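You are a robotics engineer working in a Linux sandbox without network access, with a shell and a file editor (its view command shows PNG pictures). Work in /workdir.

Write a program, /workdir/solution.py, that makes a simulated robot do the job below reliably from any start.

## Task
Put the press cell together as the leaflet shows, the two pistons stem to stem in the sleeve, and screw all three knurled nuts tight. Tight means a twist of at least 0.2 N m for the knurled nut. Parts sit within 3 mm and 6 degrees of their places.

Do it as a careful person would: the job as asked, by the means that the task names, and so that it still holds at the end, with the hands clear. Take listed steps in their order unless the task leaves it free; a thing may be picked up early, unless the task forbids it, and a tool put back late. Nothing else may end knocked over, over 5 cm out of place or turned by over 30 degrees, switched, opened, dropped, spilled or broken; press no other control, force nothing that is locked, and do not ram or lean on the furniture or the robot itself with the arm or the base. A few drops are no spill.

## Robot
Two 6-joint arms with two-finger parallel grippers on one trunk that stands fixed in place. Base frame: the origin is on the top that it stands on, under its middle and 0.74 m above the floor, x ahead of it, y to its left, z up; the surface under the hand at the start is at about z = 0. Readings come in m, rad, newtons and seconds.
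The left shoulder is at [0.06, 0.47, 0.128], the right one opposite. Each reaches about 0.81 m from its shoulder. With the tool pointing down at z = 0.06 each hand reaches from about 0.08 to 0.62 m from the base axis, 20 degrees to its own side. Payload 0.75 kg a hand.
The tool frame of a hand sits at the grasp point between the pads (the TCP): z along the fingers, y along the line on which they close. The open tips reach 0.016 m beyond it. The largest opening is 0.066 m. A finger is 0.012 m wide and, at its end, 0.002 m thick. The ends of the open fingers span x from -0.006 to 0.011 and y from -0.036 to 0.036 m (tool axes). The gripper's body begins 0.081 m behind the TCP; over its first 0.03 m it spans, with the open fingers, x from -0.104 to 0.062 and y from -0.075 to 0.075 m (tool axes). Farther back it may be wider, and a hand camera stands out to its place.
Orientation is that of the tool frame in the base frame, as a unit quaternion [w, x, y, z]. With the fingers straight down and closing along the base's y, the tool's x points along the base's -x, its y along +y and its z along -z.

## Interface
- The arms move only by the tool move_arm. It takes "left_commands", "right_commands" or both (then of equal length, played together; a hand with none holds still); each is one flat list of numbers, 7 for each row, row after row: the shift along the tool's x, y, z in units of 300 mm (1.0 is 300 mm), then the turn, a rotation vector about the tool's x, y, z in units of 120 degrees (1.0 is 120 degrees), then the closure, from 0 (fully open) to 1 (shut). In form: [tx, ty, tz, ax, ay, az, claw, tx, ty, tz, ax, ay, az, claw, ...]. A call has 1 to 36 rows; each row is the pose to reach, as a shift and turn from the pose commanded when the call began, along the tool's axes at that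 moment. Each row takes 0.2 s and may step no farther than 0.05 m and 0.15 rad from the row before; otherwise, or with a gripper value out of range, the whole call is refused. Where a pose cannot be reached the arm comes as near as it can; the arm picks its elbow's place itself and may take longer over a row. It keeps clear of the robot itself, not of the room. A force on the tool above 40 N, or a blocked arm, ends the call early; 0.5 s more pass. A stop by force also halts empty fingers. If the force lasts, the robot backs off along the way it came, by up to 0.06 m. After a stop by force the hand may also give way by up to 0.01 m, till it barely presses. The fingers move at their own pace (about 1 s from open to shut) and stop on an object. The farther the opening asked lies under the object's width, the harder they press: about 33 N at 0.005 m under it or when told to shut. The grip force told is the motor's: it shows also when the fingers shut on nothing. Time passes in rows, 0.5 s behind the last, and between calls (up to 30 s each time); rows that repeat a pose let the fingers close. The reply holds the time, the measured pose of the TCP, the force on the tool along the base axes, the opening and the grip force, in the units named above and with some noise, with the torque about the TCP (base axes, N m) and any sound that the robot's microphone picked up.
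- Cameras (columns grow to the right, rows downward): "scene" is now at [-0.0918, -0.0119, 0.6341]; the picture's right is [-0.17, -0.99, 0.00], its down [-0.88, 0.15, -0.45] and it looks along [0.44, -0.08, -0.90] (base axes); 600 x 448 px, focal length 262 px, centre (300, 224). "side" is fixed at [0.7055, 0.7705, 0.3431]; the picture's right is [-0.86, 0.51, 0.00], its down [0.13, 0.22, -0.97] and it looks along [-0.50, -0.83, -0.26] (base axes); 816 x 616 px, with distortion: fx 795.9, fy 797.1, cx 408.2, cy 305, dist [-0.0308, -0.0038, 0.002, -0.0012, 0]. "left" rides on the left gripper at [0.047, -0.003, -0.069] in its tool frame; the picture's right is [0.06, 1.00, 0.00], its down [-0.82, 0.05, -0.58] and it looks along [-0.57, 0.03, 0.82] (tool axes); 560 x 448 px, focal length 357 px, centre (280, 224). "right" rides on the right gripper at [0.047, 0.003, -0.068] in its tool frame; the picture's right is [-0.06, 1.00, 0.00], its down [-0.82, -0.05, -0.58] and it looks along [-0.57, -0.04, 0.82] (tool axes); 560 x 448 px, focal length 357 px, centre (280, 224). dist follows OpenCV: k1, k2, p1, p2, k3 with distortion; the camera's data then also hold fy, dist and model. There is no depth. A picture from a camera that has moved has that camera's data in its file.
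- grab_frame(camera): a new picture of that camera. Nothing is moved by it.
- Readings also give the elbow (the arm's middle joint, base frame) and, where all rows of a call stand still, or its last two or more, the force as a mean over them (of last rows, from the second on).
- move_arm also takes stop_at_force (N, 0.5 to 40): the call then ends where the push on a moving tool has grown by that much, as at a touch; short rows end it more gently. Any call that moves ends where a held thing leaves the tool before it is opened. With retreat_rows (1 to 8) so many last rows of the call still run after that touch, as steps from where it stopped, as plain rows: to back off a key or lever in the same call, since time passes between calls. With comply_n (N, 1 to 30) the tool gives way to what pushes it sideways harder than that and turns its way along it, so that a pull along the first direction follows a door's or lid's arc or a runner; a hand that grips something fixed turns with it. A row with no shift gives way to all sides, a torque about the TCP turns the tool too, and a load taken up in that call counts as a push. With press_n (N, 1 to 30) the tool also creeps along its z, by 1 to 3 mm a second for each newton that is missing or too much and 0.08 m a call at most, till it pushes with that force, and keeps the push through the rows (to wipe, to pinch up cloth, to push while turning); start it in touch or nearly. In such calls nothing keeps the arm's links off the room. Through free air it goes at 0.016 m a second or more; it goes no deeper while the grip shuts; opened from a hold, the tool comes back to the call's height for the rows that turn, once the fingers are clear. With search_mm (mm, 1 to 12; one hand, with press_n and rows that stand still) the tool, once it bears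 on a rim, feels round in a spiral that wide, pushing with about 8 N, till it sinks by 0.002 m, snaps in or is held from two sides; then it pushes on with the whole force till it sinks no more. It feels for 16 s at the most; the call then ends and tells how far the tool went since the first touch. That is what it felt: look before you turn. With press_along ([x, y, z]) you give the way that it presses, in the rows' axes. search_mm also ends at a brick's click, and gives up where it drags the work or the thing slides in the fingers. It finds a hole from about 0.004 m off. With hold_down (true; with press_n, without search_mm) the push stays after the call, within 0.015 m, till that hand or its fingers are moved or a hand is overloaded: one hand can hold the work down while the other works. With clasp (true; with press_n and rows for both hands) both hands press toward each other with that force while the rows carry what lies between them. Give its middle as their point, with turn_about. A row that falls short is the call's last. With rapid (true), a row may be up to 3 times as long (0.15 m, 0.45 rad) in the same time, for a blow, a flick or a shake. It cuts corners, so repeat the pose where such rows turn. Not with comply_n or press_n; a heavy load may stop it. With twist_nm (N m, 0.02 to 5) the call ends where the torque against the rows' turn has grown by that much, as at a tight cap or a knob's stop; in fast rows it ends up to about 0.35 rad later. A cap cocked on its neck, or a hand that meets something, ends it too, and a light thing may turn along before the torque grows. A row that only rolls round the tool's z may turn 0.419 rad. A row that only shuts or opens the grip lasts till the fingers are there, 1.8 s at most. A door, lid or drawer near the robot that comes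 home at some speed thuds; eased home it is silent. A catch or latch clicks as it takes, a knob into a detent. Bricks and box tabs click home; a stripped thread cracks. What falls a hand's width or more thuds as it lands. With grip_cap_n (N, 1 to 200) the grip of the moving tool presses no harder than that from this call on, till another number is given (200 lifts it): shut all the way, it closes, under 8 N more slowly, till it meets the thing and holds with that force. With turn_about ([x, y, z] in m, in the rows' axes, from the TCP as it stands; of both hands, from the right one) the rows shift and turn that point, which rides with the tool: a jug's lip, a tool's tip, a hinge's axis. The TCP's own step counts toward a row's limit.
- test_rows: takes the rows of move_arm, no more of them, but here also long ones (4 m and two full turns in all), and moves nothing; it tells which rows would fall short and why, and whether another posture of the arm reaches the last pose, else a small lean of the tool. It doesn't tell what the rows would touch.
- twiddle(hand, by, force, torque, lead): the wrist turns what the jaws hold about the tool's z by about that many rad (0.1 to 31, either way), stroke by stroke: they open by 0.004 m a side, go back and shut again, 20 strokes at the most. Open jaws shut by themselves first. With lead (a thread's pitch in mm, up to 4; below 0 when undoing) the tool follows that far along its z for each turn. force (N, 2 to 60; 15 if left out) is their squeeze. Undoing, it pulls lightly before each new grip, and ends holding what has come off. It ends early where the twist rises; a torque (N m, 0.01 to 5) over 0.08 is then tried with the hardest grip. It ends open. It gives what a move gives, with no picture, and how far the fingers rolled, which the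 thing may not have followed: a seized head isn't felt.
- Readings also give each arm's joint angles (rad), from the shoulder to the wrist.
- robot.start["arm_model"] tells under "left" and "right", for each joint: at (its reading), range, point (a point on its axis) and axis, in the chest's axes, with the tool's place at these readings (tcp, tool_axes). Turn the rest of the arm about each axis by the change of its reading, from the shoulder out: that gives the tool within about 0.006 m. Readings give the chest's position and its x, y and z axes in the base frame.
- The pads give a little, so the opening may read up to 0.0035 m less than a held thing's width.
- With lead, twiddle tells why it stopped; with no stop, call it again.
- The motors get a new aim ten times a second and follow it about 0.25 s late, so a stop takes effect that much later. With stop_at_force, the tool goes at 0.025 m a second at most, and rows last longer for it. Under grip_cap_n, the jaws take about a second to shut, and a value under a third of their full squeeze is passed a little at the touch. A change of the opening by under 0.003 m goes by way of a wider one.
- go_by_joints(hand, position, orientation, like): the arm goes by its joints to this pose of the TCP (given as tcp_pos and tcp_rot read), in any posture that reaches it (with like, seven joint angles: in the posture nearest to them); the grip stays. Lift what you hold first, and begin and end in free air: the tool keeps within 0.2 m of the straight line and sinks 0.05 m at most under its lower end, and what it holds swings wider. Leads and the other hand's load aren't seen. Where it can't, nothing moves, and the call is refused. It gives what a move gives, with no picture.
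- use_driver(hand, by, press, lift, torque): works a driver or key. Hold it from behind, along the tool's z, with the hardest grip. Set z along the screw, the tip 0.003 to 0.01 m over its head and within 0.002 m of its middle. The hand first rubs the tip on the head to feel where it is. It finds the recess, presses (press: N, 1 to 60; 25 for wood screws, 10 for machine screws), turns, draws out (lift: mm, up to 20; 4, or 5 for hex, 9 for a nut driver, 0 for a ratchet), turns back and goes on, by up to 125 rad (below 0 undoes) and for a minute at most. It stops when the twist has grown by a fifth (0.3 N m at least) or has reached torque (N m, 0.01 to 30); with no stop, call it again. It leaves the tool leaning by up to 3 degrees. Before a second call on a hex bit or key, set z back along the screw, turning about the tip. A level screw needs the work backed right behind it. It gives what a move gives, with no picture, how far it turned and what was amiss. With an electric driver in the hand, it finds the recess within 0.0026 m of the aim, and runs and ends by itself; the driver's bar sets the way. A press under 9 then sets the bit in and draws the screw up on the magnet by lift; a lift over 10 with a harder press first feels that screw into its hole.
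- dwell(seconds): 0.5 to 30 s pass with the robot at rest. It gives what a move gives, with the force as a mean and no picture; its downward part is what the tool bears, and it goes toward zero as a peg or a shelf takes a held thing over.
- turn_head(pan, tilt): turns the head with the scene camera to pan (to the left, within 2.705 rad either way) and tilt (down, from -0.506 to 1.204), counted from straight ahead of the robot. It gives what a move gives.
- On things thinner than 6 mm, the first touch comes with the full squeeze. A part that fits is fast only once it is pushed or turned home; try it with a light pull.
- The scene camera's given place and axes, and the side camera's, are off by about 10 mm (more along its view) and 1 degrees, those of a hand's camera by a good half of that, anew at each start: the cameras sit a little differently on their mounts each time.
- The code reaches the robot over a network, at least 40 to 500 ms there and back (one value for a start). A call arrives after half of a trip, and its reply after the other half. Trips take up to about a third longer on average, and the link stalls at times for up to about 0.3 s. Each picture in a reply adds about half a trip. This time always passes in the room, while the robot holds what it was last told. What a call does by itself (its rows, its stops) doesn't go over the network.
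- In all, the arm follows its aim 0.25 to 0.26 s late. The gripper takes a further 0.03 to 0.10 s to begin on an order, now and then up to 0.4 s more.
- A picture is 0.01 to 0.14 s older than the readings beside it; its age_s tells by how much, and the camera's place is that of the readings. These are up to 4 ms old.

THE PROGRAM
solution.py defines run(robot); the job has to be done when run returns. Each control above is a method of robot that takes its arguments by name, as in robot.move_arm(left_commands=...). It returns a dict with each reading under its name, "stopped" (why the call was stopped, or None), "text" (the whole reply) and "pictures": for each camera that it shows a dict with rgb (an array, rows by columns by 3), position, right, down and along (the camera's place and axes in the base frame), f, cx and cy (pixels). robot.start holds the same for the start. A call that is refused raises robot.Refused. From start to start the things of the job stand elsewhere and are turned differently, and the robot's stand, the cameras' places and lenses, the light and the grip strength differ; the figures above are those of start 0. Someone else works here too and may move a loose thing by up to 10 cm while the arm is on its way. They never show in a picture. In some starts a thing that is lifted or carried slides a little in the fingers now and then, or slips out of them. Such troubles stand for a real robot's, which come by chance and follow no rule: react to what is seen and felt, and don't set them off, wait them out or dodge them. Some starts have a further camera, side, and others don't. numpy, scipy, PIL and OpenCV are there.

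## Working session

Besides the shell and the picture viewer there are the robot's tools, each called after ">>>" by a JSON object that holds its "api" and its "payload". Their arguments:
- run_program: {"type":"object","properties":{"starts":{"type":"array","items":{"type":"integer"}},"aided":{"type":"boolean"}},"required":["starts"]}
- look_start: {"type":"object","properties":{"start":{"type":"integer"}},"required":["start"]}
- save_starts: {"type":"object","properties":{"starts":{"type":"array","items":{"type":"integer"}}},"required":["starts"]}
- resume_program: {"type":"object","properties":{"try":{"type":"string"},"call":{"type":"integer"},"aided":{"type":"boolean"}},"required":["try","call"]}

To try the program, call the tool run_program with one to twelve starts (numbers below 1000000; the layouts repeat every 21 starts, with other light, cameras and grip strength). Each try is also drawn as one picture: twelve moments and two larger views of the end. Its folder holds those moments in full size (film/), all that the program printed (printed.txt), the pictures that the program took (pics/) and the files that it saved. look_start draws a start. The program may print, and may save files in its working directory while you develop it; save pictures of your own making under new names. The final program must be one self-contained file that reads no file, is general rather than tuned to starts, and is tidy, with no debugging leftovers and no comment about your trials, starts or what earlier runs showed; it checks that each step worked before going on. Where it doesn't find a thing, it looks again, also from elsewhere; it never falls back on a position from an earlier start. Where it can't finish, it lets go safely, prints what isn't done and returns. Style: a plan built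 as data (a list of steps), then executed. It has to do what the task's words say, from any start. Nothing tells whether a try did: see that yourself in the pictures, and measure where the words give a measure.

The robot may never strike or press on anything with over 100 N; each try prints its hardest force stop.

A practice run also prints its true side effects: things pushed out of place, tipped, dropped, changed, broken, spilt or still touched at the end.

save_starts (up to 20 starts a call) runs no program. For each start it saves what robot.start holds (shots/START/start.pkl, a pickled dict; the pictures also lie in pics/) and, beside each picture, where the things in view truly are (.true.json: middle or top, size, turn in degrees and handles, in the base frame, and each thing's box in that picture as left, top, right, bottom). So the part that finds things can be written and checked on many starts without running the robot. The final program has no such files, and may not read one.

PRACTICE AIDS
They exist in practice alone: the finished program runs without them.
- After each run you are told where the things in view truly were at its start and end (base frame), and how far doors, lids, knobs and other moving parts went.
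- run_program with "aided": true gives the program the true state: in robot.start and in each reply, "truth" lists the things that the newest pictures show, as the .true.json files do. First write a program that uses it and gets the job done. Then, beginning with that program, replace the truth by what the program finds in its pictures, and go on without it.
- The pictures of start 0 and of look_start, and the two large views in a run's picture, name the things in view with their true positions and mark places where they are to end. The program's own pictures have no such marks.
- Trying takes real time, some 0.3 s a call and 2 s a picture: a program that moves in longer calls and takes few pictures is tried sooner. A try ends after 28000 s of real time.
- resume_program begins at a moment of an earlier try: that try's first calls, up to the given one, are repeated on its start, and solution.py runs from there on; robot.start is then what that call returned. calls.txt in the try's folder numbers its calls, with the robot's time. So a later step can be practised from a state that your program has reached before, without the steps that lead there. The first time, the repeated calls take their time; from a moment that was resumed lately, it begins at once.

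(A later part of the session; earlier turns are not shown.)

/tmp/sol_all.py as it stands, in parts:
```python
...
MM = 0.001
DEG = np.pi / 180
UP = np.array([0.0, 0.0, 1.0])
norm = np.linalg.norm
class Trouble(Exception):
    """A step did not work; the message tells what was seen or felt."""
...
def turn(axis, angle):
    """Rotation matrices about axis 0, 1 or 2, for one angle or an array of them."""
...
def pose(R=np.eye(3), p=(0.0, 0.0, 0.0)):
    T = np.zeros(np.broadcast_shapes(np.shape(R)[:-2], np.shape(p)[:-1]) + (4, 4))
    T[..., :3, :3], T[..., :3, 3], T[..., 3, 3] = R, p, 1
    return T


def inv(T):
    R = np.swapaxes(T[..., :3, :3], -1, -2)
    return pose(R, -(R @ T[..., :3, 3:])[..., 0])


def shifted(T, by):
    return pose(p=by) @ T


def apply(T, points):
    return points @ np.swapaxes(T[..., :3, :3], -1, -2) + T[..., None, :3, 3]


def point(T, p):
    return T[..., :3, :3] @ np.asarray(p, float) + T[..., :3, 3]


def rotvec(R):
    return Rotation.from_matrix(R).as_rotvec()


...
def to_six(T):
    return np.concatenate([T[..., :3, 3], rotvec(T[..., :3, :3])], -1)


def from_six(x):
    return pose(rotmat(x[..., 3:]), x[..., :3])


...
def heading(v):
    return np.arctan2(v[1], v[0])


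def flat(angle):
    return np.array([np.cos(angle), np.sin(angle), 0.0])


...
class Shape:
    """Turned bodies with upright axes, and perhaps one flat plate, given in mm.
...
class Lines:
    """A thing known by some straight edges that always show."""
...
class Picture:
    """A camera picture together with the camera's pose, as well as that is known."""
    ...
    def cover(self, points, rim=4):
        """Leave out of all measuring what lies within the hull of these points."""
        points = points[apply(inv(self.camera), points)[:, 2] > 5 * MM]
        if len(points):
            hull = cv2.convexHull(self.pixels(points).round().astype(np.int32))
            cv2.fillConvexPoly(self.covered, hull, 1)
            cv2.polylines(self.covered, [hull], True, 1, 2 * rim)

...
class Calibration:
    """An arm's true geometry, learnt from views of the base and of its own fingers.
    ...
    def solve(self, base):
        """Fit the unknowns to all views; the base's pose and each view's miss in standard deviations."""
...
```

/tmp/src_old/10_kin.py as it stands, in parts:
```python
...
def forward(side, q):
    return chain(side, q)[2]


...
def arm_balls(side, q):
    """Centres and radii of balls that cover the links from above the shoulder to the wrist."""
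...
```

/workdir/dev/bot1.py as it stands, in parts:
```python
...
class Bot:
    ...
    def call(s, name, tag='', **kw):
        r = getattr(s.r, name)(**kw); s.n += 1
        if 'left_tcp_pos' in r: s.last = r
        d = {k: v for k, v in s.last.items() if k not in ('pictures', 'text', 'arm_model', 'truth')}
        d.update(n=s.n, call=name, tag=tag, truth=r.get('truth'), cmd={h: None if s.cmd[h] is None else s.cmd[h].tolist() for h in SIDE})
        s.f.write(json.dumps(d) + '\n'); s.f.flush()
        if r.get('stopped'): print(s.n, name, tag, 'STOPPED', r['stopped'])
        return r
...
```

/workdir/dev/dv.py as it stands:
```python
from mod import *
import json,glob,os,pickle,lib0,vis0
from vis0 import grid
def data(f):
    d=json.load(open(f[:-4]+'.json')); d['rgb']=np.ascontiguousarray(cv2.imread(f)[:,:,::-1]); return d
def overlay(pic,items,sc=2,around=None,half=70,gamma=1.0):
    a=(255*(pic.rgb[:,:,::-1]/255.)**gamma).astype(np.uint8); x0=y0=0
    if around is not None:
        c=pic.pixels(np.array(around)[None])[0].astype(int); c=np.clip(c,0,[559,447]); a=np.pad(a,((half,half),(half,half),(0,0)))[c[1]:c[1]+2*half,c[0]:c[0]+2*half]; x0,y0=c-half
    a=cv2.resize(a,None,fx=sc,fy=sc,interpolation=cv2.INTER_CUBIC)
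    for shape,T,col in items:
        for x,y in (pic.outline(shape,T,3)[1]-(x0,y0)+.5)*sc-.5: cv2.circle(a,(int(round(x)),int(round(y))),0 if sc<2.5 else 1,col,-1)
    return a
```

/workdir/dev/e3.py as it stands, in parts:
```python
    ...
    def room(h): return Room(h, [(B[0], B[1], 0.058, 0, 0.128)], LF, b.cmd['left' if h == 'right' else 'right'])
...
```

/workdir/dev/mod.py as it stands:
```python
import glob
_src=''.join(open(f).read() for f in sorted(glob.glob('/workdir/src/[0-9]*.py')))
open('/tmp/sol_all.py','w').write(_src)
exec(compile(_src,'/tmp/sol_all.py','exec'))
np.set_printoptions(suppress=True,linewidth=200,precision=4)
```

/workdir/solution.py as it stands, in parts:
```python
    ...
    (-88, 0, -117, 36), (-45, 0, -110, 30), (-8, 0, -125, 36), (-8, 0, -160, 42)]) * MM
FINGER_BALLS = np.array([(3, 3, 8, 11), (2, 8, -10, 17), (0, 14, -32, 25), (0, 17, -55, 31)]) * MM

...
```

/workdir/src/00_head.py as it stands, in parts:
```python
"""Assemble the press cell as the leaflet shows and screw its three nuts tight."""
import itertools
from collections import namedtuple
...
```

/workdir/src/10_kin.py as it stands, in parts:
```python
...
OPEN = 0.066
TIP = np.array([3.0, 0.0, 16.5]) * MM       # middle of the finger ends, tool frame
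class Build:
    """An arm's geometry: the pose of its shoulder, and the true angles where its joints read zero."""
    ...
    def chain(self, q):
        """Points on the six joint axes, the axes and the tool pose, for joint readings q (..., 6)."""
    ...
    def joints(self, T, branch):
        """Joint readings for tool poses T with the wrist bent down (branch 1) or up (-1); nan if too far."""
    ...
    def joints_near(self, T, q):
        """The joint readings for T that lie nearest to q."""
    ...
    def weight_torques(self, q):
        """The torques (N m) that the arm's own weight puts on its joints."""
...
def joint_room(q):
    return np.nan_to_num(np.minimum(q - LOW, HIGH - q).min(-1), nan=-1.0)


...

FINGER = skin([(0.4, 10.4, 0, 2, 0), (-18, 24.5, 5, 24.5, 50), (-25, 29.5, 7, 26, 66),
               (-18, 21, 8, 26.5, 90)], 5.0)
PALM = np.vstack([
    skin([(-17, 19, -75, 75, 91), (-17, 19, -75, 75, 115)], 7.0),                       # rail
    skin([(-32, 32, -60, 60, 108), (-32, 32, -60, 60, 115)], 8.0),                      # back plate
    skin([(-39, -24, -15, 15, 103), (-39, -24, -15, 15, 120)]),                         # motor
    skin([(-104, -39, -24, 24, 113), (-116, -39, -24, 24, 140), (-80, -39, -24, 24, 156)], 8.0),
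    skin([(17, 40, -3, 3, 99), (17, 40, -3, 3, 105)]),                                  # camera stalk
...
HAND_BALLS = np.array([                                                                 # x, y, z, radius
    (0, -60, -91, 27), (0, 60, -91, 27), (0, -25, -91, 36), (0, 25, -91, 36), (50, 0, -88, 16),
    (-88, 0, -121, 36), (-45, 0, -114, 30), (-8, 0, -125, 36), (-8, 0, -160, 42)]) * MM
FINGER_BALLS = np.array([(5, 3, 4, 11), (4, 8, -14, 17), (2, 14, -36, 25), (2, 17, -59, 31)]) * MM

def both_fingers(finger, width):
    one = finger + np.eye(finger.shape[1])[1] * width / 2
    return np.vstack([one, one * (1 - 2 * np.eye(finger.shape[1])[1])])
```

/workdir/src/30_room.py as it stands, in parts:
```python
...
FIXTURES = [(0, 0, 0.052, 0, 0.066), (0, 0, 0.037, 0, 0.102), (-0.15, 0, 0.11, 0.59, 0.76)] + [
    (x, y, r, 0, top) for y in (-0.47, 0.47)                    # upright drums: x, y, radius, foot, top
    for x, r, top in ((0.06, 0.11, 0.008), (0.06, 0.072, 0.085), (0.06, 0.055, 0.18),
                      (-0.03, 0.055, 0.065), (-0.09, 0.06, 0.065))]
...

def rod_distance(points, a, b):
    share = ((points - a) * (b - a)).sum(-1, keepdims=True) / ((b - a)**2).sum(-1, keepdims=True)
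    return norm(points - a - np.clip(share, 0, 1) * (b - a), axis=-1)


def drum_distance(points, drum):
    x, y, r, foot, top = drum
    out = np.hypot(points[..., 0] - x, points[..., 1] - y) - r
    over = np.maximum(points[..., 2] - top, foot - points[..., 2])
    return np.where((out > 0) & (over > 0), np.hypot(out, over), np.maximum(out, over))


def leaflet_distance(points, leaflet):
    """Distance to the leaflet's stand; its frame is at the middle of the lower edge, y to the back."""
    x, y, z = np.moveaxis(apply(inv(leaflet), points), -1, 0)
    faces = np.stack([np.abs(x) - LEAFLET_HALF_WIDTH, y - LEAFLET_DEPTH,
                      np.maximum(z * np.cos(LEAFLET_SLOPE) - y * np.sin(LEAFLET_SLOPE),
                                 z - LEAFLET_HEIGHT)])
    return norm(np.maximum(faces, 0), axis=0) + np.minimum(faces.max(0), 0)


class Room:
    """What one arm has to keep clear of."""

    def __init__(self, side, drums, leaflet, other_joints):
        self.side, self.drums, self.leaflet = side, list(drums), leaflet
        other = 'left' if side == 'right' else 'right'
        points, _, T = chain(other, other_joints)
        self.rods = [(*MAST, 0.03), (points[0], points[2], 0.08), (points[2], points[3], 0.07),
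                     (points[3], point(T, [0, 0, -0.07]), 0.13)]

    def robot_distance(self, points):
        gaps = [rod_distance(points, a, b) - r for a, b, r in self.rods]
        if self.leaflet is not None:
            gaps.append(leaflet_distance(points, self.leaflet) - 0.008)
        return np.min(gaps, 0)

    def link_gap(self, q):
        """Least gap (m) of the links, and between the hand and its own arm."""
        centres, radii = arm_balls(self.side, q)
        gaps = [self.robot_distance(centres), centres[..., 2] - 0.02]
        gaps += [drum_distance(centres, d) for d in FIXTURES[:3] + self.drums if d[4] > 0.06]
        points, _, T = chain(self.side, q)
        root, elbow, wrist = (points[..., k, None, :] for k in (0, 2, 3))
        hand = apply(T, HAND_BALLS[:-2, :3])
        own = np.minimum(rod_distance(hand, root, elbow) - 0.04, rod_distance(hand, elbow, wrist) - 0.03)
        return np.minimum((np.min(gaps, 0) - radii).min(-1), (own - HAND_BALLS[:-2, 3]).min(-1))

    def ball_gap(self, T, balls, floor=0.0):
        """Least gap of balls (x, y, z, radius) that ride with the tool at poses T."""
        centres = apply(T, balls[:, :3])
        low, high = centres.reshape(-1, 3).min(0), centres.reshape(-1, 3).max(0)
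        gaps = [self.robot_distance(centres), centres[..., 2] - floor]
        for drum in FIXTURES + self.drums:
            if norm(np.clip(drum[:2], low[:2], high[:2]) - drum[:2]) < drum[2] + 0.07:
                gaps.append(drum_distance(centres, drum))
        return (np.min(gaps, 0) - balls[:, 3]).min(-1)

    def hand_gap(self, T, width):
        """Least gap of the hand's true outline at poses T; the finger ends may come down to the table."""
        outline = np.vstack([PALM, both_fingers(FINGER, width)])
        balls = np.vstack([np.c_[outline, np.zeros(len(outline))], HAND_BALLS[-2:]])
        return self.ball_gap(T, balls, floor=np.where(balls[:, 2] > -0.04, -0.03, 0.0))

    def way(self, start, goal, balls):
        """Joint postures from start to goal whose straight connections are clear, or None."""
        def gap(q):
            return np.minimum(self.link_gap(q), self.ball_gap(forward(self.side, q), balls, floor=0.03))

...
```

```bash
cd /workdir && cat > src/21_parts.py <<'E'


def turned(*profile):
    return Shape([(0, 0, profile)])


def tube(bore, r, top):
    return turned((bore + 1.25, 0), (r - 0.5, 0), (r, 0.6), (r, top - 0.6), (r - 0.5, top), (bore + 1.25, top),
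                  (bore, top - 1.4), (bore, 1.4), (bore + 1.25, 0))


POSTS = np.array([44 * flat((90 + 120 * k) * DEG)[:2] for k in range(3)])       # mm
POST = [(3.85, 14), (3.85, 94.3), (7.55, 94.3), (7.55, 102.3), (3.85, 102.3), (3.85, 123.4), (3.1, 124.3),
        (0, 124.3)]
PLATE_THIRD = [(50, -10.6), (54.6, -6), (54.6, 6), (50, 10.6)] + [
    21 * flat(a * DEG)[:2] for a in np.linspace(30.3, 89.7, 6)]
BASE = Shape([(0, 0, [(0, 3), (54.9, 3), (54.9, 13), (54, 14), (0, 14)])] + [(x, y, POST) for x, y in POSTS])
SHAPES = {
    'cup': turned((0, 0), (20, 0), (20, 11.8), (16.35, 12), (15.3, 10.9), (15.3, 8), (0, 8)),
    'piston': turned((0, 0), (14.1, 0), (15, 1), (15, 13), (14.1, 14), (6, 14), (6, 35), (5.1, 36), (0, 36)),
    'sleeve': tube(6.2, 12, 40),
    'jacket': tube(12.3, 19, 30),
    'nut': turned((0, 0), (8, 0), (8, 6), (12.8, 6), (12.8, 18), (4.55, 18), (0, 7)),
    'plate': Shape([(x, y, [(6, 12), (0, 0)]) for x, y in POSTS],
                   [turn(2, heading(post))[:2, :2] @ corner for post in POSTS for corner in PLATE_THIRD]),
}
FINGER_EDGES = Lines(*[
    (np.array(edge) * MM + TIP + (0, OPEN / 2, 0)) * (1, side, 1) for side in (-1, 1)
    for edge in ([(5.3, 2.31, -1.5), (12.13, 17.74, -36)], [(-5.46, 0.15, -1.5), (-23.07, 5.05, -50)],
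                 [(-3.6, 0, 0), (3.7, 0, 0)])])


def upside_down(kind):
    return pose(turn(1, np.pi), SHAPES[kind].height * UP)


def symmetries(kind):
    """Moves that bring a part onto itself."""
    spins = pose(turn(2, np.arange(0, 360, 120 if kind == 'plate' else 10) * DEG))
    return np.vstack([spins, spins @ upside_down(kind)]) if kind in ('sleeve', 'jacket') else spins


def drums_round(shape, at):
    """Upright drums (x, y, radius, foot, top) that contain a shape."""
    if shape.outline is None and abs(at[2, 2]) > 0.995:
        return [(*point(at, (x, y, z0))[:2], r, *sorted(point(at, (x, y, z))[2] for z in (z0 - MM, z1 + MM)))
                for x, y, r, z0, r1, z1 in shape.walls if r == r1 and z1 > z0]
    cloud, middle = apply(at, shape.cloud), point(at, shape.height / 2 * UP)[:2]
    return [(*middle, norm(cloud[:, :2] - middle, axis=1).max(), cloud[:, 2].min(), cloud[:, 2].max())]


class Part:
    def __init__(self, kind, at):
        self.kind, self.pose = kind, at
        self.shape = SHAPES[kind]
        self.seated = False

    @property
    def middle(self):
        return point(self.pose, self.shape.height / 2 * UP)
E
python3 - <<'E'
s=open('/workdir/src/30_room.py').read()
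s=s.replace('''    def __init__(self, side, drums, leaflet, other_joints):
        self.side, self.drums, self.leaflet = side, list(drums), leaflet
        other = 'left' if side == 'right' else 'right'
        points, _, T = chain(other, other_joints)
''','''    def __init__(self, build, drums, leaflet, other_chain):
        self.build, self.drums, self.leaflet = build, list(drums), leaflet
        points, _, T = other_chain
''')
s=s.replace('''        centres, radii = arm_balls(self.side, q)
        gaps = [self.robot_distance(centres), centres[..., 2] - 0.02]
        gaps += [drum_distance(centres, d) for d in FIXTURES[:3] + self.drums if d[4] > 0.06]
        points, _, T = chain(self.side, q)
        root, elbow, wrist = (points[..., k, None, :] for k in (0, 2, 3))
''','''        points, _, T = self.build.chain(q)
        root, elbow, wrist = (points[..., k, None, :] for k in (0, 2, 3))
        upper, fore = np.linspace(0.45, 1, 5)[:, None], np.linspace(0.14, 1, 7)[:, None]
        centres = np.concatenate([root + upper * (elbow - root), elbow + fore * (wrist - elbow)], -2)
        radii = np.r_[[0.06] * 5, [0.045] * 7]
        gaps = [self.robot_distance(centres), centres[..., 2] - 0.02]
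        gaps += [drum_distance(centres, d) for d in FIXTURES[:3] + self.drums if d[4] > 0.06]
''')
s=s.replace("forward(self.side, q)","self.build.tool(q)")
a=s.index("    def hand_gap"); b=s.index("    def way")
s=s[:a]+'''    def hand_gap(self, T, width):
        """Least gap of the hand's true outline at poses T; 4 mm are added at the finger ends."""
        outline = np.vstack([PALM, both_fingers(FINGER, width)])
        return self.ball_gap(T, np.vstack([np.c_[outline, -4 * MM * (outline[:, 2] > 0)], HAND_BALLS[-2:]]))

'''+s[b:]
open('/workdir/src/30_room.py','w').write(s)
s=open('/workdir/src/10_kin.py').read()
s=s.replace("""[(0.4, 10.4, 0, 2, 0), (-18, 24.5, 5, 24.5, 50), (-25, 29.5, 7, 26, 66),
               (-18, 21, 8, 26.5, 90)]""","""[(-2, 8, 0, 2, 0), (-20, 20, 5, 24.5, 50), (-27, 27, 7, 26, 66), (-20, 20, 8, 26.5, 90)]""")
s=s.replace("""(0, -60, -91, 27), (0, 60, -91, 27), (0, -25, -91, 36), (0, 25, -91, 36), (50, 0, -88, 16),
    (-88, 0, -121, 36), (-45, 0, -114, 30)""","""(0, -60, -87, 27), (0, 60, -87, 27), (0, -25, -87, 36), (0, 25, -87, 36), (50, 0, -84, 16),
    (-88, 0, -117, 36), (-45, 0, -110, 30)""")
s=s.replace("[(5, 3, 4, 11), (4, 8, -14, 17), (2, 14, -36, 25), (2, 17, -59, 31)]","[(3, 3, 8, 11), (2, 8, -10, 17), (0, 14, -32, 25), (0, 17, -55, 31)]")
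open('/workdir/src/10_kin.py','w').write(s)
E
cat > src/60_arm.py <<'E'


# ---------------------------------------------------------------- moving an arm

SAG = np.array([0, 3.1, 1.5, 9.5, 7.5, 10]) * 1e-3          # rad that a joint gives to 1 N m
STICK = np.array([3.8, 9, 8.5, 3.8, 3.8, 3.8]) * 1e-3       # rad by which friction holds a joint back
STICK_UNDER_LOAD = np.array([0, 1.45, 0, 0, 0, 0]) * 1e-3   # and more of it for each N m
PARKED = np.array([0.2, -0.6, 1.7, 0, 1.7, 0])


class Arm:
    """One arm, moved by joint postures and by true tool poses."""

    def __init__(self, robot, side):
        self.robot, self.side, self.told = robot, side, Build(side)
        self.read(robot.start)
        frame = robot.grab_frame(camera=side)['pictures'][side]
        self.calibration = Calibration(side, inv(self.told.tool(self.q)) @ Picture(frame).camera)
        self.aim = None                         # the posture last commanded
        self.opening = OPEN                     # the opening last commanded
        self.part = self.hold = None            # what is in the fingers, and its pose in the tool frame

    @property
    def build(self):
        return self.calibration.build

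    @property
    def tool(self):
        return self.build.tool(self.q)

    def read(self, reply):
        w, x, y, z = reply[f'{self.side}_tcp_rot']
        T = pose(Rotation.from_quat([x, y, z, w]).as_matrix(), reply[f'{self.side}_tcp_pos'])
        self.q = self.told.joints_near(T, np.delete(reply[f'{self.side}_joint angles'], 2))
        self.width = reply[f'{self.side}_grip_width']
        return reply

    def order(self, q, step=0.0):
        """The posture to command so that the joints, coming by this step, end at q."""
        load = self.told.weight_torques(q)
        return q - SAG * load + (STICK + STICK_UNDER_LOAD * np.abs(load)) * np.clip(step / 0.001, -1, 1)

    def relax(self):
        """Command the very posture the arm is in, which also makes the command known again."""
        aim = self.order(self.q)
        T = self.told.tool(aim)
        x, y, z, w = Rotation.from_matrix(T[:3, :3]).as_quat()
        self.read(self.robot.go_by_joints(hand=self.side, position=T[:3, 3].tolist(), orientation=[w, x, y, z],
                                          like=np.insert(aim, 2, 0).tolist()))
        self.aim = aim

    def play(self, postures, openings=None, **options):
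        """Send postures as rows; the reply of the last call."""
        if self.aim is None:
            self.relax()
        postures = np.array(postures)
        openings = np.broadcast_to(self.opening if openings is None else openings, len(postures))
        for first in range(0, len(postures), 36):
            some = slice(first, first + 36)
            moves = to_six(inv(self.told.tool(self.aim)) @ self.told.tool(postures[some]))
            rows = np.c_[moves[:, :3] / 0.3, moves[:, 3:] / (120 * DEG), np.clip(1 - openings[some] / OPEN, 0, 1)]
            reply = self.read(self.robot.move_arm(**{f'{self.side}_commands': rows.ravel().tolist()}, **options))
            self.aim, self.opening = postures[some][-1], openings[some][-1]
            if reply['stopped']:
                self.aim = None
                if not options:
                    raise Trouble(f"the {self.side} arm was stopped: {reply['stopped']}")
                break
        return reply

    def follow(self, way, opening=None):
        """Go briskly through joint postures."""
        postures = []
        for a, b in zip(way, way[1:]):
            T = self.told.tool(np.linspace(a, b, 21))
            pace = norm(to_six(inv(T[:-1]) @ T[1:]).reshape(-1, 2, 3), axis=2).max(0) * 20
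            rows = int(max(pace[0] / 0.04, pace[1] / 0.13, np.abs(b - a).max() / 0.2)) + 1
            postures += list(np.linspace(a, b, rows + 1)[1:])
        orders = self.order(np.array([way[0]] + postures))
        self.play([*orders, *[self.order(way[-1], way[-1] - way[-2])] * 2, orders[-1]], opening)

    def glide(self, *goals, stride=12 * MM, **options):
        """Take the tool along straight lines through true poses."""
        postures, T = [self.q], self.tool
        for goal in goals:
            move = to_six(inv(T) @ goal)
            rows = int(max(norm(move[:3]) / stride, norm(move[3:]) / 0.09)) + 1
            for k in range(rows):
                postures.append(self.build.joints_near(T @ from_six(move * (k + 1) / rows), postures[-1]))
            T = goal
        steps = np.diff(postures, axis=0)
        if joint_room(np.array(postures[1:])).min() < 0 or np.abs(steps).max() > 0.5:
            raise Trouble(f'the {self.side} arm cannot follow a straight line here')
        orders = self.order(np.array(postures[1:]), steps * 2)
        return self.play([*orders, orders[-1], orders[-1], self.order(postures[-1])], **options)

    def settle(self, goal, about=TIP, within=(0.4 * MM, 1.0 * MM), tries=3):
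        """Nudge the fewest joints that bring a point of the tool to where it is at the goal pose."""
        weight = 1 / np.array([within[0], within[0], within[1], 0.01, 0.01, 0.015])
        for _ in range(tries):
            points, axes, T = self.build.chain(self.q)
            miss = np.r_[point(goal, about) - point(T, about), rotvec(goal[:3, :3] @ T[:3, :3].T)] * weight
            if norm(miss) < 1.5:
                break
            effect = np.c_[np.cross(axes, point(T, about) - points), axes].T * weight[:, None]
            options = []
            for used in itertools.product((0, 1), repeat=6):
                J = effect * used
                step = np.linalg.solve(J.T @ J + 100 * np.eye(6), J.T @ miss)
                scatter = J * np.array([1, 2.5, 1.5, 1.5, 1.5, 1.5]) * 1e-3
                options.append((norm(J @ step - miss)**2 + (scatter**2).sum(), step))
            step = min(options, key=lambda option: option[0])[1]
            if not step.any():
                break
            self.play([self.order(self.q + step, step)] * 3 + [self.order(self.q + step)])
        return point(self.tool, about) - point(goal, about)

    def fingers(self, opening):
        self.play([self.order(self.q) if self.aim is None else self.aim], opening)

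    def look(self):
        """A picture of the hand's camera with its true pose, the fingers left out."""
        self.frame = self.robot.grab_frame(camera=self.side)['pictures'][self.side]
        told = Picture(self.frame).camera @ inv(self.calibration.told_mount)
        self.q = self.told.joints_near(told, self.q)
        return self.picture(self.frame, self.q)

    def picture(self, frame, q):
        picture, T = Picture(frame), self.build.tool(q)
        picture.camera = T @ self.calibration.mount
        for finger in np.split(both_fingers(FINGER, self.width), 2):
            picture.cover(apply(T, finger))
        return picture
E
cat > src/65_grips.py <<'E'


# ---------------------------------------------------------------- ways to hold the parts

Grip = namedtuple('Grip', 'hold width cost')    # hold: the part's pose in the tool frame
Reach = namedtuple('Reach', 'cost tool q')      # a tool pose, and the arm's posture there

# Where the fingers can take a round part, in mm: the height of the end they come over, whether that
# is its upper end, how far they reach past it and the width there.
ZONES = {
    'cup': [(12, True, 7.5, 40), (0, False, 8, 40)],
    'piston': [(36, True, 15, 12), (14, True, 11, 30), (0, False, 11, 30)],
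    'sleeve': [(40, True, 15, 24)],
    'jacket': [(30, True, 15, 38)],
    'nut': [(18, True, 9, 25), (6, False, 10, 25)],
}
LEANS = (0, 10, 20, 30, 40, 50, 55, -15, -30, -40)      # degrees; above 0 the camera is underneath


def leaning(lean, reach, tip=TIP):
    """The tool pose whose finger ends reach that far under the origin, pointing down and along x."""
    slant = np.sin(lean)
    at = [slant * max(5 * MM, reach / 2), 0, 5 * MM * abs(slant) - reach]
    return pose(turn(1, np.pi - lean), at) @ pose(p=-tip)


def grips_for(kind):
    if kind == 'plate':
        return [Grip(inv(pose(turn(2, way * np.pi / 2), [0, 31 * MM, 12 * MM]) @ leaning(lean * DEG, 9 * MM)),
                     22 * MM, abs(lean) / 20) for lean in (0, 20, -20, 40) for way in (1, -1)]
    tip = TIP * UP if kind == 'nut' else TIP    # a nut goes on the wrist's own axis
    return [Grip(inv(pose(turn(1, 0 if upper else np.pi), z * MM * UP) @ leaning(lean * DEG, reach * MM, tip)),
                 width * MM, abs(lean) / 40) for z, upper, reach, width in ZONES[kind] for lean in LEANS]


GRIPS = {kind: grips_for(kind) for kind in SHAPES}
STAND_OFF = pose(p=[0, 0, -55 * MM])            # from a grasp back to where the hand looks first
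GATE = 0.14                                     # a part this high is clear of the posts
SPARE = 16 * MM                                 # how much wider than a part the fingers open


def lowest(kind, at):
    return apply(at, SHAPES[kind].cloud)[:, 2].min()


def best_reach(room, kind, at, grip, in_cell=False, near=None):
    """The best way for an arm to have a part at this pose in this grip, or None."""
    T = at @ symmetries(kind) @ inv(grip.hold)
    T = T[(T[:, 2, 2] < -0.5) & (np.abs(T[:, 2, 1]) < 0.09)]
    if not len(T):
        return None
    if in_cell:
        path = np.array([shifted(T, up * UP) for up in np.linspace(0, GATE - lowest(kind, at), 9)])
    else:
        path = np.array([T, T @ pose(p=STAND_OFF[:3, 3] / 2), T @ STAND_OFF, shifted(T, 45 * MM * UP)])
    q = np.concatenate([room.build.joints(path, branch) for branch in (1, -1)], 1)
    path = np.concatenate([path, path], 1)
    with np.errstate(invalid='ignore'):
        fine = ((joint_room(q) > 0.06) & (q[..., 2] > 0.4) & (np.abs(q[..., 4]) > 0.2)
                & (np.abs(q - q[0]).max(-1) < 1.0)).all(0)
    q, path = q[:, fine], path[:, fine]
    if not fine.any():
        return None
    links = room.link_gap(q).min(0)
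    costs = (0.3 * np.abs(q[0, :, 3]) + 0.1 * np.abs(q[0, :, 5]) + 0.25 / np.abs(q[..., 4]).min(0)
             + 0.3 / (q[..., 2].min(0) - 0.2) + np.maximum(0.03 - links, 0) / 0.01)
    if near is not None:
        costs += np.minimum(3 * np.abs(q[0] - near).max(1), 2)
    best = Reach(np.inf, None, None)
    for k in np.argsort(costs):
        if costs[k] < best.cost and links[k] > 0.008:
            width = grip.width + (SPARE / 2 if in_cell else SPARE)
            gap = room.hand_gap(path[:1, k], width).min()
            if gap > 3 * MM:
                gap = room.hand_gap(path[:, k], width).min()
            cost = costs[k] + 20 * MM / min(gap, 12 * MM) if gap > 3 * MM else np.inf
            if cost < best.cost:
                best = Reach(cost, path[0, k], q[0, k])
    return best if best.tool is not None else None
E
cd dev && cat > lay.py <<'E'
from dv import *
KIND={'insulating cup':'cup','cell piston':'piston','pellet sleeve':'sleeve','steel jacket':'jacket','three-armed top plate':'plate','knurled nut':'nut'}
def things(n):
    out=[]
    for f in sorted(glob.glob(f'/workdir/shots/{n}/pics/*.true.json')):
        for t in json.load(open(f))['things']:
            if not any(t['centre']==o['centre'] for o in out): out.append(t)
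    return out
def layout(th):
    parts=[]; B=None; LF=pose(turn(2,89*DEG),[-.17,-.043,0])@pose(p=[0,-.0965,0])
    for t in th:
        T=pose(turn(2,t.get('yaw',0)*DEG),[*t['centre'][:2],0])
        if t['name']=='press cell base': B=T
        elif t['name']=='leaflet': LF=T@pose(p=[0,-.0965,0])
        elif t['name'] in KIND:
            k=KIND[t['name']]
            if k=='plate': T=T@pose(p=[0,-.0102,0])
            parts.append(Part(k,T@upside_down(k) if t['tilt']>90 else T))
    return B,LF,parts
E
cat > t22.py <<'E'
from lay import *
import time
SE=[('cup',14,0),('piston',22,0),('sleeve',36,0),('jacket',36,0),('piston',58,1),('cup',90,1),('plate',102.3,0)]
def lean(g): return int(round(np.degrees(np.arctan2(-g.hold[0,2]*np.sign(-g.hold[2,2]),abs(g.hold[2,2])))))
for n in range(21):
    B,LF,parts=layout(things(n)); t0=time.time(); print(n,B[:2,3],len(parts))
    for h,o in (('left','right'),('right','left')):
        dr=drums_round(BASE,B)+sum([drums_round(p.shape,p.pose) for p in parts],[]); out=[]
        for k,S in [(k,B@pose(p=z*MM*UP)@(upside_down(k) if fl else np.eye(4))) for k,z,fl in SE]+[('nut',B@pose(p=np.r_[p,114.3]*MM)) for p in POSTS]:
            R=Room(Build(h),dr,LF,Build(o).chain(PARKED)); rs=[(r.cost+g.cost,lean(g),g.width) for g in GRIPS[k] for r in [best_reach(R,k,S,g,True)] if r]
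            out.append('%s %d:%.1f/%d'%(k[:3],min(rs)[1],min(rs)[0],len(rs)) if rs else '-'); dr+=drums_round(SHAPES[k],S)
        print('   ',h[0],'%.2f'%norm(B[:2,3]-Build(h).root[:2,3]),' '.join(out),'%.0fs'%(time.time()-t0))
E
python3 t22.py
```

```text
Still running in the background as job /tmp/bash_jobs.1000/b9691f1e395a (pid 2386).
```

```bash
cat /tmp/bash_jobs.1000/b9691f1e395a/stdout; kill -- -$(cat /tmp/bash_jobs.1000/b9691f1e395a/pid)
```

```text
(no output)
```

```bash
cd /workdir && python3 - <<'E'
s=open('/workdir/src/30_room.py').read()
a=s.index("def drum_distance"); b=s.index("def leaflet_distance")
s=s[:a]+'''def drum_distance(points, drums):
    """Distance from points (..., 3) to drums (..., 5)."""
    out = np.sqrt((points[..., 0] - drums[..., 0])**2 + (points[..., 1] - drums[..., 1])**2) - drums[..., 2]
    over = np.maximum(points[..., 2] - drums[..., 4], drums[..., 3] - points[..., 2])
    return np.sqrt(np.maximum(out, 0)**2 + np.maximum(over, 0)**2) + np.minimum(np.maximum(out, over), 0)


'''+s[b:]
s=s.replace("self.build, self.drums, self.leaflet = build, list(drums), leaflet","""self.build, self.leaflet = build, leaflet
        self.drums = np.array(FIXTURES + drums)
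        self.tall_drums = np.array([drum for drum in FIXTURES[:3] + drums if drum[4] > 0.06])""")
s=s.replace('''        gaps = [self.robot_distance(centres), centres[..., 2] - 0.02]
        gaps += [drum_distance(centres, d) for d in FIXTURES[:3] + self.drums if d[4] > 0.06]
''','''        gaps = [self.robot_distance(centres), centres[..., 2] - 0.02,
                drum_distance(centres[..., None, :], self.tall_drums).min(-1)]
''')
a=s.index("    def ball_gap"); b=s.index("    def way")
s=s[:a]+'''    def ball_gap(self, T, balls, floor=0.0):
        """Least gap of balls (x, y, z, radius) that ride with the tool at poses T."""
        centres = apply(T, balls[:, :3])
        gaps = [self.robot_distance(centres), centres[..., 2] - floor,
                drum_distance(centres[..., None, :], self.drums).min(-1)]
        return (np.min(gaps, 0) - balls[:, 3]).min(-1)

    def hand_gap(self, T, width):
        """Least gap of the hand's true outline over poses T, up to AMPLE; the finger ends get 4 mm more."""
        patches, centres, radii = hand_patches(round(width, 3))
        grace = 4 * MM * (patches[..., 2] > 0)
        centres, gap = apply(T, centres), min(AMPLE, self.ball_gap(T, HAND_BALLS[-2:]).min())
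        i, j, k = np.nonzero(drum_distance(centres[..., None, :], self.drums) - radii[:, None] < gap)
        gap = (drum_distance(apply(T[i], patches[j]), self.drums[k, None]) + grace[j]).min(initial=gap)
        i, j = np.nonzero(np.minimum(self.robot_distance(centres), centres[..., 2]) - radii < gap)
        points = apply(T[i], patches[j])
        return (np.minimum(self.robot_distance(points), points[..., 2]) + grace[j]).min(initial=gap)

'''+s[b:]
s=s.replace("\n\n\ndef rod_distance","\nAMPLE = 12 * MM                                                 # a gap that needs no second thought\n\n\ndef rod_distance",1)
open('/workdir/src/30_room.py','w').write(s)
s=open('/workdir/src/10_kin.py').read()
s+='''

@functools.lru_cache
def hand_patches(width):
    """The hand's outline in small patches of points, with the centre and radius of each patch."""
    points = np.vstack([PALM, both_fingers(FINGER, width)])
    cell = np.unique(points // (22 * MM), axis=0, return_inverse=True)[1].ravel()
    patches = np.array([np.resize(points[cell == k], (np.bincount(cell).max(), 3)) for k in range(cell.max() + 1)])
    centres = (patches.min(1) + patches.max(1)) / 2
    return patches, centres, norm(patches - centres[:, None], axis=2).max(1)
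'''
open('/workdir/src/10_kin.py','w').write(s)
s=open('/workdir/src/00_head.py').read().replace("import itertools","import functools\nimport itertools")
open('/workdir/src/00_head.py','w').write(s)
E
cd dev; sed -i '1i import os; os.environ["OMP_NUM_THREADS"]=os.environ["OPENBLAS_NUM_THREADS"]="1"' mod.py; sed -i 's/for n in range(21):/import sys\nfor n in eval(sys.argv[1]):/' t22.py; timeout 100 python3 -m cProfile -s tottime t22.py [0] | head -24
```

```text
0 [ 0.256 -0.127] 10
    l 0.63 cup 55:4.9/1 pis 55:5.1/3 sle 40:3.8/6 jac 55:4.5/6 pis -30:3.7/6 cup -30:3.5/6 pla -20:4.0/4 nut 20:2.8/8 nut 40:3.6/4 nut 20:3.1/7 2s
    r 0.40 cup 55:4.6/1 pis 55:4.9/3 sle -30:3.0/8 jac -15:3.2/8 pis -15:2.7/10 cup -15:2.5/10 pla 0:2.1/8 nut 0:2.1/10 nut 0:2.1/10 nut 0:2.1/10 11s
         5509282 function calls (5493009 primitive calls) in 11.723 seconds

   Ordered by: internal time

   ncalls  tottime  percall  cumtime  percall filename:lineno(function)
    26234    3.471    0.000    3.471    0.000 sol_all.py:370(drum_distance)
   105288    1.497    0.000    3.404    0.000 sol_all.py:365(rod_distance)
   459181    1.289    0.000    1.289    0.000 {method 'reduce' of 'numpy.ufunc' objects}
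     8686    0.642    0.000   10.212    0.001 sol_all.py:423(hand_gap)
    17372    0.490    0.000    0.490    0.000 {method 'nonzero' of 'numpy.ndarray' objects}
    26234    0.484    0.000    1.650    0.000 sol_all.py:377(leaflet_distance)
    61374    0.463    0.000    0.548    0.000 sol_all.py:48(apply)
   132094    0.415    0.000    0.980    0.000 _linalg.py:2623(norm)
   105720    0.195    0.000    0.195    0.000 _methods.py:98(_clip)
    26234    0.190    0.000    5.362    0.000 sol_all.py:397(robot_distance)
    27058    0.126    0.000    0.147    0.000 shape_base.py:380(stack)
    52944    0.109    0.000    0.168    0.000 numeric.py:1420(normalize_axis_tuple)
   212741    0.103    0.000    0.894    0.000 fromnumeric.py:51(_wrapfunc)
    30072    0.102    0.000    0.236    0.000 sol_all.py:33(pose)
    27140    0.098    0.000    0.349    0.000 sol_all.py:39(inv)
   105720    0.092    0.000    0.395    0.000 fromnumeric.py:2241(clip)
```

```bash
cd /workdir && python3 - <<'E'
s=open('/workdir/src/30_room.py').read()
a=s.index("    def hand_gap"); b=s.index("    def way")
s=s[:a]+'''    def hand_gap(self, T, width):
        """The gap of the hand's true outline at each pose T, up to AMPLE; the finger ends get 4 mm more."""
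        patches, centres, radii = hand_patches(round(width, 3))
        grace = 4 * MM * (patches[..., 2] > 0)
        drums = self.drums[drum_distance(T[:, None, :3, 3], self.drums).min(0) < 0.17]
        centres, gaps = apply(T, centres), np.minimum(AMPLE, self.ball_gap(T, HAND_BALLS[-2:]))
        i, j, k = np.nonzero(drum_distance(centres[..., None, :], drums) - radii[:, None] < AMPLE)
        np.minimum.at(gaps, i, (drum_distance(apply(T[i], patches[j]), drums[k, None]) + grace[j]).min(1))
        i, j = np.nonzero(np.minimum(self.robot_distance(centres), centres[..., 2]) - radii < AMPLE)
        points = apply(T[i], patches[j])
        np.minimum.at(gaps, i, (np.minimum(self.robot_distance(points), points[..., 2]) + grace[j]).min(1))
        return gaps

'''+s[b:]
open('/workdir/src/30_room.py','w').write(s)
s=open('/workdir/src/65_grips.py').read()
a=s.index("    best = Reach(np.inf")
s=s[:a]+'''    width = grip.width + (SPARE / 2 if in_cell else SPARE)
    bounds = costs + tightness(room.hand_gap(path[0], width)) + np.where(links > 8 * MM, 0, np.inf)
    best = Reach(np.inf, None, None)
    for k in np.argsort(bounds):
        if bounds[k] >= best.cost:
            break
        cost = costs[k] + tightness(room.hand_gap(path[:, k], width).min())
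        best = min(best, Reach(cost, path[0, k], q[0, k]), key=lambda reach: reach.cost)
    return best if best.tool is not None else None
'''
s=s.replace('''def best_reach''','''def tightness(gap):
    return np.where(gap > 3 * MM, 20 * MM / np.maximum(gap, MM), np.inf)


def best_reach''')
open('/workdir/src/65_grips.py','w').write(s)
E
cd dev; timeout 300 python3 -u t22.py 'range(0,21,2)' > /tmp/a.txt & cd /workdir/dev; timeout 300 python3 -u t22.py 'range(1,21,2)' >/tmp/b.txt; wait; cat /tmp/a.txt /tmp/b.txt
```

```text
0 [ 0.256 -0.127] 10
    l 0.63 cup 55:4.9/1 pis 55:5.1/3 sle 40:3.8/6 jac 55:4.5/6 pis -30:3.7/6 cup -30:3.5/6 pla -20:4.0/4 nut 20:2.8/8 nut 40:3.6/4 nut 20:3.1/7 0s
    r 0.40 cup 55:4.6/1 pis 55:4.9/3 sle -30:3.0/8 jac -15:3.2/8 pis -15:2.7/10 cup -15:2.5/10 pla 0:2.1/8 nut 0:2.1/10 nut 0:2.1/10 nut 0:2.1/10 2s
2 [ 0.162 -0.064] 10
    l 0.54 cup 55:5.0/1 pis 55:9.1/2 sle 30:3.2/8 jac -15:3.6/8 pis 20:3.0/10 cup 20:2.8/10 pla 0:2.3/8 nut 10:2.5/9 nut 10:2.7/9 nut 0:2.2/10 1s
    r 0.42 cup 55:4.7/1 pis 55:4.9/3 sle -15:3.1/8 jac -15:3.2/8 pis -15:2.7/10 cup -15:2.5/10 pla 0:2.1/8 nut 0:2.1/10 nut 0:2.1/10 nut 0:2.1/10 2s
4 [ 0.331 -0.095] 10
    l 0.63 cup 55:5.0/1 pis 55:6.4/3 sle 40:3.9/6 jac 55:4.6/6 pis 40:3.7/6 cup -30:3.6/6 pla -20:4.5/3 nut 20:2.8/8 nut 20:3.0/7 nut 40:3.6/5 0s
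    r 0.46 cup 55:4.7/1 pis 55:4.9/3 sle -30:3.2/8 jac -15:3.4/8 pis -15:2.8/10 cup -15:2.6/10 pla 0:2.2/8 nut 0:2.2/10 nut 0:2.1/10 nut 0:2.1/10 2s
6 [ 0.237 -0.376] 10
    l 0.86 - - - - - - - - - - 0s
    r 0.20 cup 55:5.1/1 pis 55:6.1/3 sle -30:2.9/8 jac -15:3.2/8 pis -15:2.6/10 cup -15:2.5/10 pla 0:2.0/8 nut 0:2.0/10 nut 0:2.0/10 nut 0:2.0/10 1s
8 [0.46 0.25] 10
    l 0.46 cup 55:4.7/1 pis 55:5.2/3 sle -30:3.2/8 jac -15:3.4/8 pis -15:2.8/10 cup -15:2.7/10 pla 0:2.1/8 nut 0:2.2/10 nut 0:2.1/10 nut 0:2.1/10 1s
    r 0.82 - - - - - - - - - - 1s
10 [ 0.175 -0.191] 10
    l 0.67 cup 55:5.2/1 pis 55:9.3/1 sle 55:6.4/1 jac 55:4.9/2 pis 55:5.3/1 cup 55:4.4/3 pla 40:4.9/1 nut 30:3.3/6 nut 30:3.3/6 nut 50:4.0/2 0s
    r 0.30 cup 55:4.6/1 pis 55:4.9/3 sle -30:2.9/8 jac -15:3.2/8 pis -15:2.6/10 cup -15:2.5/10 pla 0:2.1/8 nut 0:2.1/10 nut 0:2.0/10 nut 0:2.0/10 2s
12 [0.382 0.048] 10
    l 0.53 cup 55:5.9/1 - sle 30:3.1/8 jac 20:3.8/7 pis 20:2.9/10 cup 20:2.7/10 pla 0:2.2/8 nut 10:2.5/9 nut 0:2.2/10 nut 10:2.5/10 1s
    r 0.61 cup 55:6.2/1 - sle 30:3.1/7 jac 20:4.1/7 pis 30:3.1/7 cup 20:3.0/8 pla 20:3.3/3 nut 30:3.2/6 nut 30:3.2/6 nut 10:2.6/9 1s
14 [0.321 0.066] 10
    l 0.48 cup 55:4.8/1 pis 55:6.7/3 sle 30:3.2/8 jac -15:3.5/8 pis 20:2.9/10 cup -15:2.7/10 pla 0:2.1/8 nut 0:2.2/10 nut 0:2.2/10 nut 0:2.1/10 1s
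    r 0.60 cup 55:5.2/1 pis 55:9.4/1 sle 30:3.2/8 jac 20:4.0/8 pis 30:3.1/8 cup 20:2.9/8 pla 20:3.3/4 nut 10:2.5/10 nut 30:3.1/7 nut 20:3.0/7 2s
16 [ 0.2   -0.106] 10
    l 0.59 cup 55:5.4/1 pis 55:5.3/3 sle 30:3.3/8 jac -15:4.0/8 pis 30:3.2/8 cup 20:3.0/8 pla 20:3.4/5 nut 30:3.2/7 nut 20:2.8/8 nut 10:2.5/10 1s
    r 0.39 cup 55:5.4/1 pis 55:6.4/3 sle -30:3.0/8 jac -15:3.3/8 pis -15:2.8/10 cup -15:2.6/10 pla 0:2.1/8 nut 0:2.1/10 nut 0:2.1/10 nut 0:2.1/10 2s
18 [ 0.088 -0.093] 10
    l 0.56 cup 55:5.0/1 pis 55:9.1/1 sle 20:3.8/8 jac 20:4.1/7 pis 20:3.1/9 cup 20:2.9/9 pla 0:2.5/6 nut 20:2.9/8 nut 10:2.6/9 nut 0:2.3/10 1s
    r 0.38 cup 55:4.7/1 pis 55:4.9/3 sle -30:3.1/8 jac -15:3.4/8 pis -15:2.8/10 cup -15:2.6/10 pla 0:2.1/8 nut 0:2.0/10 nut 0:2.1/10 nut 0:2.1/10 2s
20 [0.228 0.118] 10
    l 0.39 cup 55:5.1/1 pis 55:5.5/3 sle -30:3.0/8 jac -15:3.3/8 pis -15:2.7/10 cup -15:2.6/10 pla 0:2.1/8 nut 0:2.1/10 nut 0:2.1/10 nut 0:2.1/10 1s
    r 0.61 cup 55:5.2/1 pis 55:5.3/3 sle 30:3.3/7 jac 55:4.5/7 pis 30:3.3/7 cup 30:3.3/8 pla 20:3.4/4 nut 10:2.7/9 nut 20:3.0/7 nut 30:3.3/6 2s
1 [ 0.066 -0.228] 10
    l 0.70 - - - - - - - nut 55:4.5/2 nut 40:3.6/4 nut 40:3.6/4 0s
    r 0.24 cup 55:5.4/1 pis 55:6.6/3 sle -30:2.9/8 jac -15:3.2/8 pis -15:2.7/10 cup -15:2.5/10 pla 0:2.0/8 nut 0:2.0/10 nut 0:2.0/10 nut 0:2.0/10 2s
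3 [ 0.269 -0.036] 10
    l 0.55 cup 55:4.8/1 pis 55:5.1/3 sle 30:3.2/8 jac -15:3.6/8 pis -15:3.1/10 cup -15:2.9/10 pla 0:2.4/8 nut 10:2.5/10 nut 0:2.3/10 nut 20:2.8/9 1s
    r 0.48 cup 55:4.7/1 pis 55:5.0/3 sle -30:3.2/8 jac -15:3.5/8 pis -15:2.9/10 cup -15:2.7/10 pla 0:2.2/8 nut 0:2.3/10 nut 0:2.2/10 nut 0:2.1/10 2s
5 [ 0.078 -0.113] 10
    l 0.58 - - sle 30:3.1/5 jac -15:3.8/5 pis 20:3.0/6 cup 20:2.8/9 pla 0:3.1/6 nut 20:2.9/8 nut 0:2.5/10 nut 20:2.9/7 1s
    r 0.36 cup 55:4.6/1 pis 55:4.9/3 sle -15:3.0/8 jac -15:3.2/8 pis -15:2.6/10 cup -15:2.5/10 pla 0:2.1/8 nut 0:2.1/10 nut 0:2.1/10 nut 0:2.0/10 2s
7 [ 0.27  -0.044] 10
    l 0.56 cup 55:5.0/1 pis 55:5.3/3 sle 30:3.2/8 jac -15:3.6/8 pis 20:3.0/9 cup 20:2.8/10 pla 0:2.4/8 nut 10:2.6/9 nut 0:2.2/10 nut 20:2.8/9 1s
    r 0.47 cup 55:4.8/1 pis 55:6.3/3 sle 30:3.2/8 jac -15:3.4/8 pis -15:2.9/10 cup -15:2.7/10 pla 0:2.1/8 nut 0:2.2/10 nut 0:2.2/10 nut 0:2.1/10 2s
9 [ 0.137 -0.114] 10
    l 0.59 cup 55:4.9/1 pis 55:5.7/2 sle 30:3.3/8 jac -15:4.1/8 pis 30:3.3/8 cup 20:3.1/8 pla 20:3.4/4 nut 10:2.6/9 nut 30:3.2/6 nut 20:2.8/9 1s
    r 0.36 cup 55:5.5/1 pis 55:6.8/3 sle -30:3.0/8 jac -15:3.3/8 pis -15:2.7/10 cup -15:2.6/10 pla 0:2.1/8 nut 0:2.1/10 nut 0:2.0/10 nut 0:2.1/10 2s
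11 [0.262 0.129] 10
    l 0.40 cup 55:4.6/1 pis 55:4.9/3 sle -30:3.0/8 jac -15:3.3/8 pis -15:2.7/10 cup -15:2.6/10 pla 0:2.1/8 nut 0:2.1/10 nut 0:2.1/10 nut 0:2.1/10 1s
    r 0.63 cup 55:5.2/1 pis 55:5.8/3 sle 30:3.3/6 jac 55:4.8/6 pis 30:3.3/6 cup 30:3.2/6 pla 20:3.4/4 nut 20:2.8/9 nut 40:3.6/6 nut 30:3.3/6 2s
13 [ 0.199 -0.026] 10
    l 0.52 cup 55:4.7/1 pis 55:5.0/3 sle 30:3.2/8 jac -15:3.5/8 pis -15:3.0/10 cup -15:2.8/10 pla 0:2.3/8 nut 10:2.6/9 nut 0:2.2/10 nut 0:2.2/10 1s
    r 0.47 cup 55:4.8/1 pis 55:5.1/3 sle -30:3.2/8 jac -15:3.4/8 pis -15:2.9/10 cup -15:2.7/10 pla 0:2.1/8 nut 0:2.1/10 nut 0:2.2/10 nut 0:2.1/10 2s
15 [0.276 0.013] 10
    l 0.51 cup 55:4.7/1 pis 55:5.0/3 sle 30:3.2/8 jac -15:3.5/8 pis -15:3.0/10 cup -15:2.8/10 pla 0:2.2/8 nut 0:2.1/10 nut 0:2.2/10 nut 10:2.5/10 1s
    r 0.53 cup 55:4.8/1 pis 55:5.0/3 sle 30:3.2/8 jac -15:3.6/8 pis -15:3.0/10 cup -15:2.9/10 pla 0:2.3/8 nut 10:2.7/9 nut 0:2.2/10 nut 0:2.3/10 2s
17 [ 0.096 -0.139] 10
    l 0.61 cup 55:4.9/1 pis 55:5.2/3 sle 30:3.4/7 jac 55:4.5/7 pis 30:3.3/7 cup 30:3.3/8 pla 20:3.5/4 nut 20:2.9/8 nut 30:3.3/6 nut 10:2.7/9 1s
    r 0.33 cup 55:4.7/1 pis 55:4.9/3 sle -30:2.9/8 jac -15:3.2/8 pis -15:2.6/10 cup -15:2.5/10 pla 0:2.1/8 nut 0:2.0/10 nut 0:2.0/10 nut 0:2.1/10 2s
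19 [0.269 0.055] 10
    l 0.46 cup 55:4.7/1 pis 55:5.9/3 sle -30:3.2/8 jac -15:3.4/8 pis -15:2.9/10 cup -15:2.7/10 pla 0:2.1/8 nut 0:2.2/10 nut 0:2.2/10 nut 0:2.1/10 1s
    r 0.57 cup 55:5.0/1 pis 55:5.4/3 sle 30:3.2/8 jac -15:3.7/8 pis 20:3.1/9 cup 20:2.9/9 pla 0:2.5/8 nut 0:2.3/10 nut 10:2.7/9 nut 20:2.9/8 2s
```

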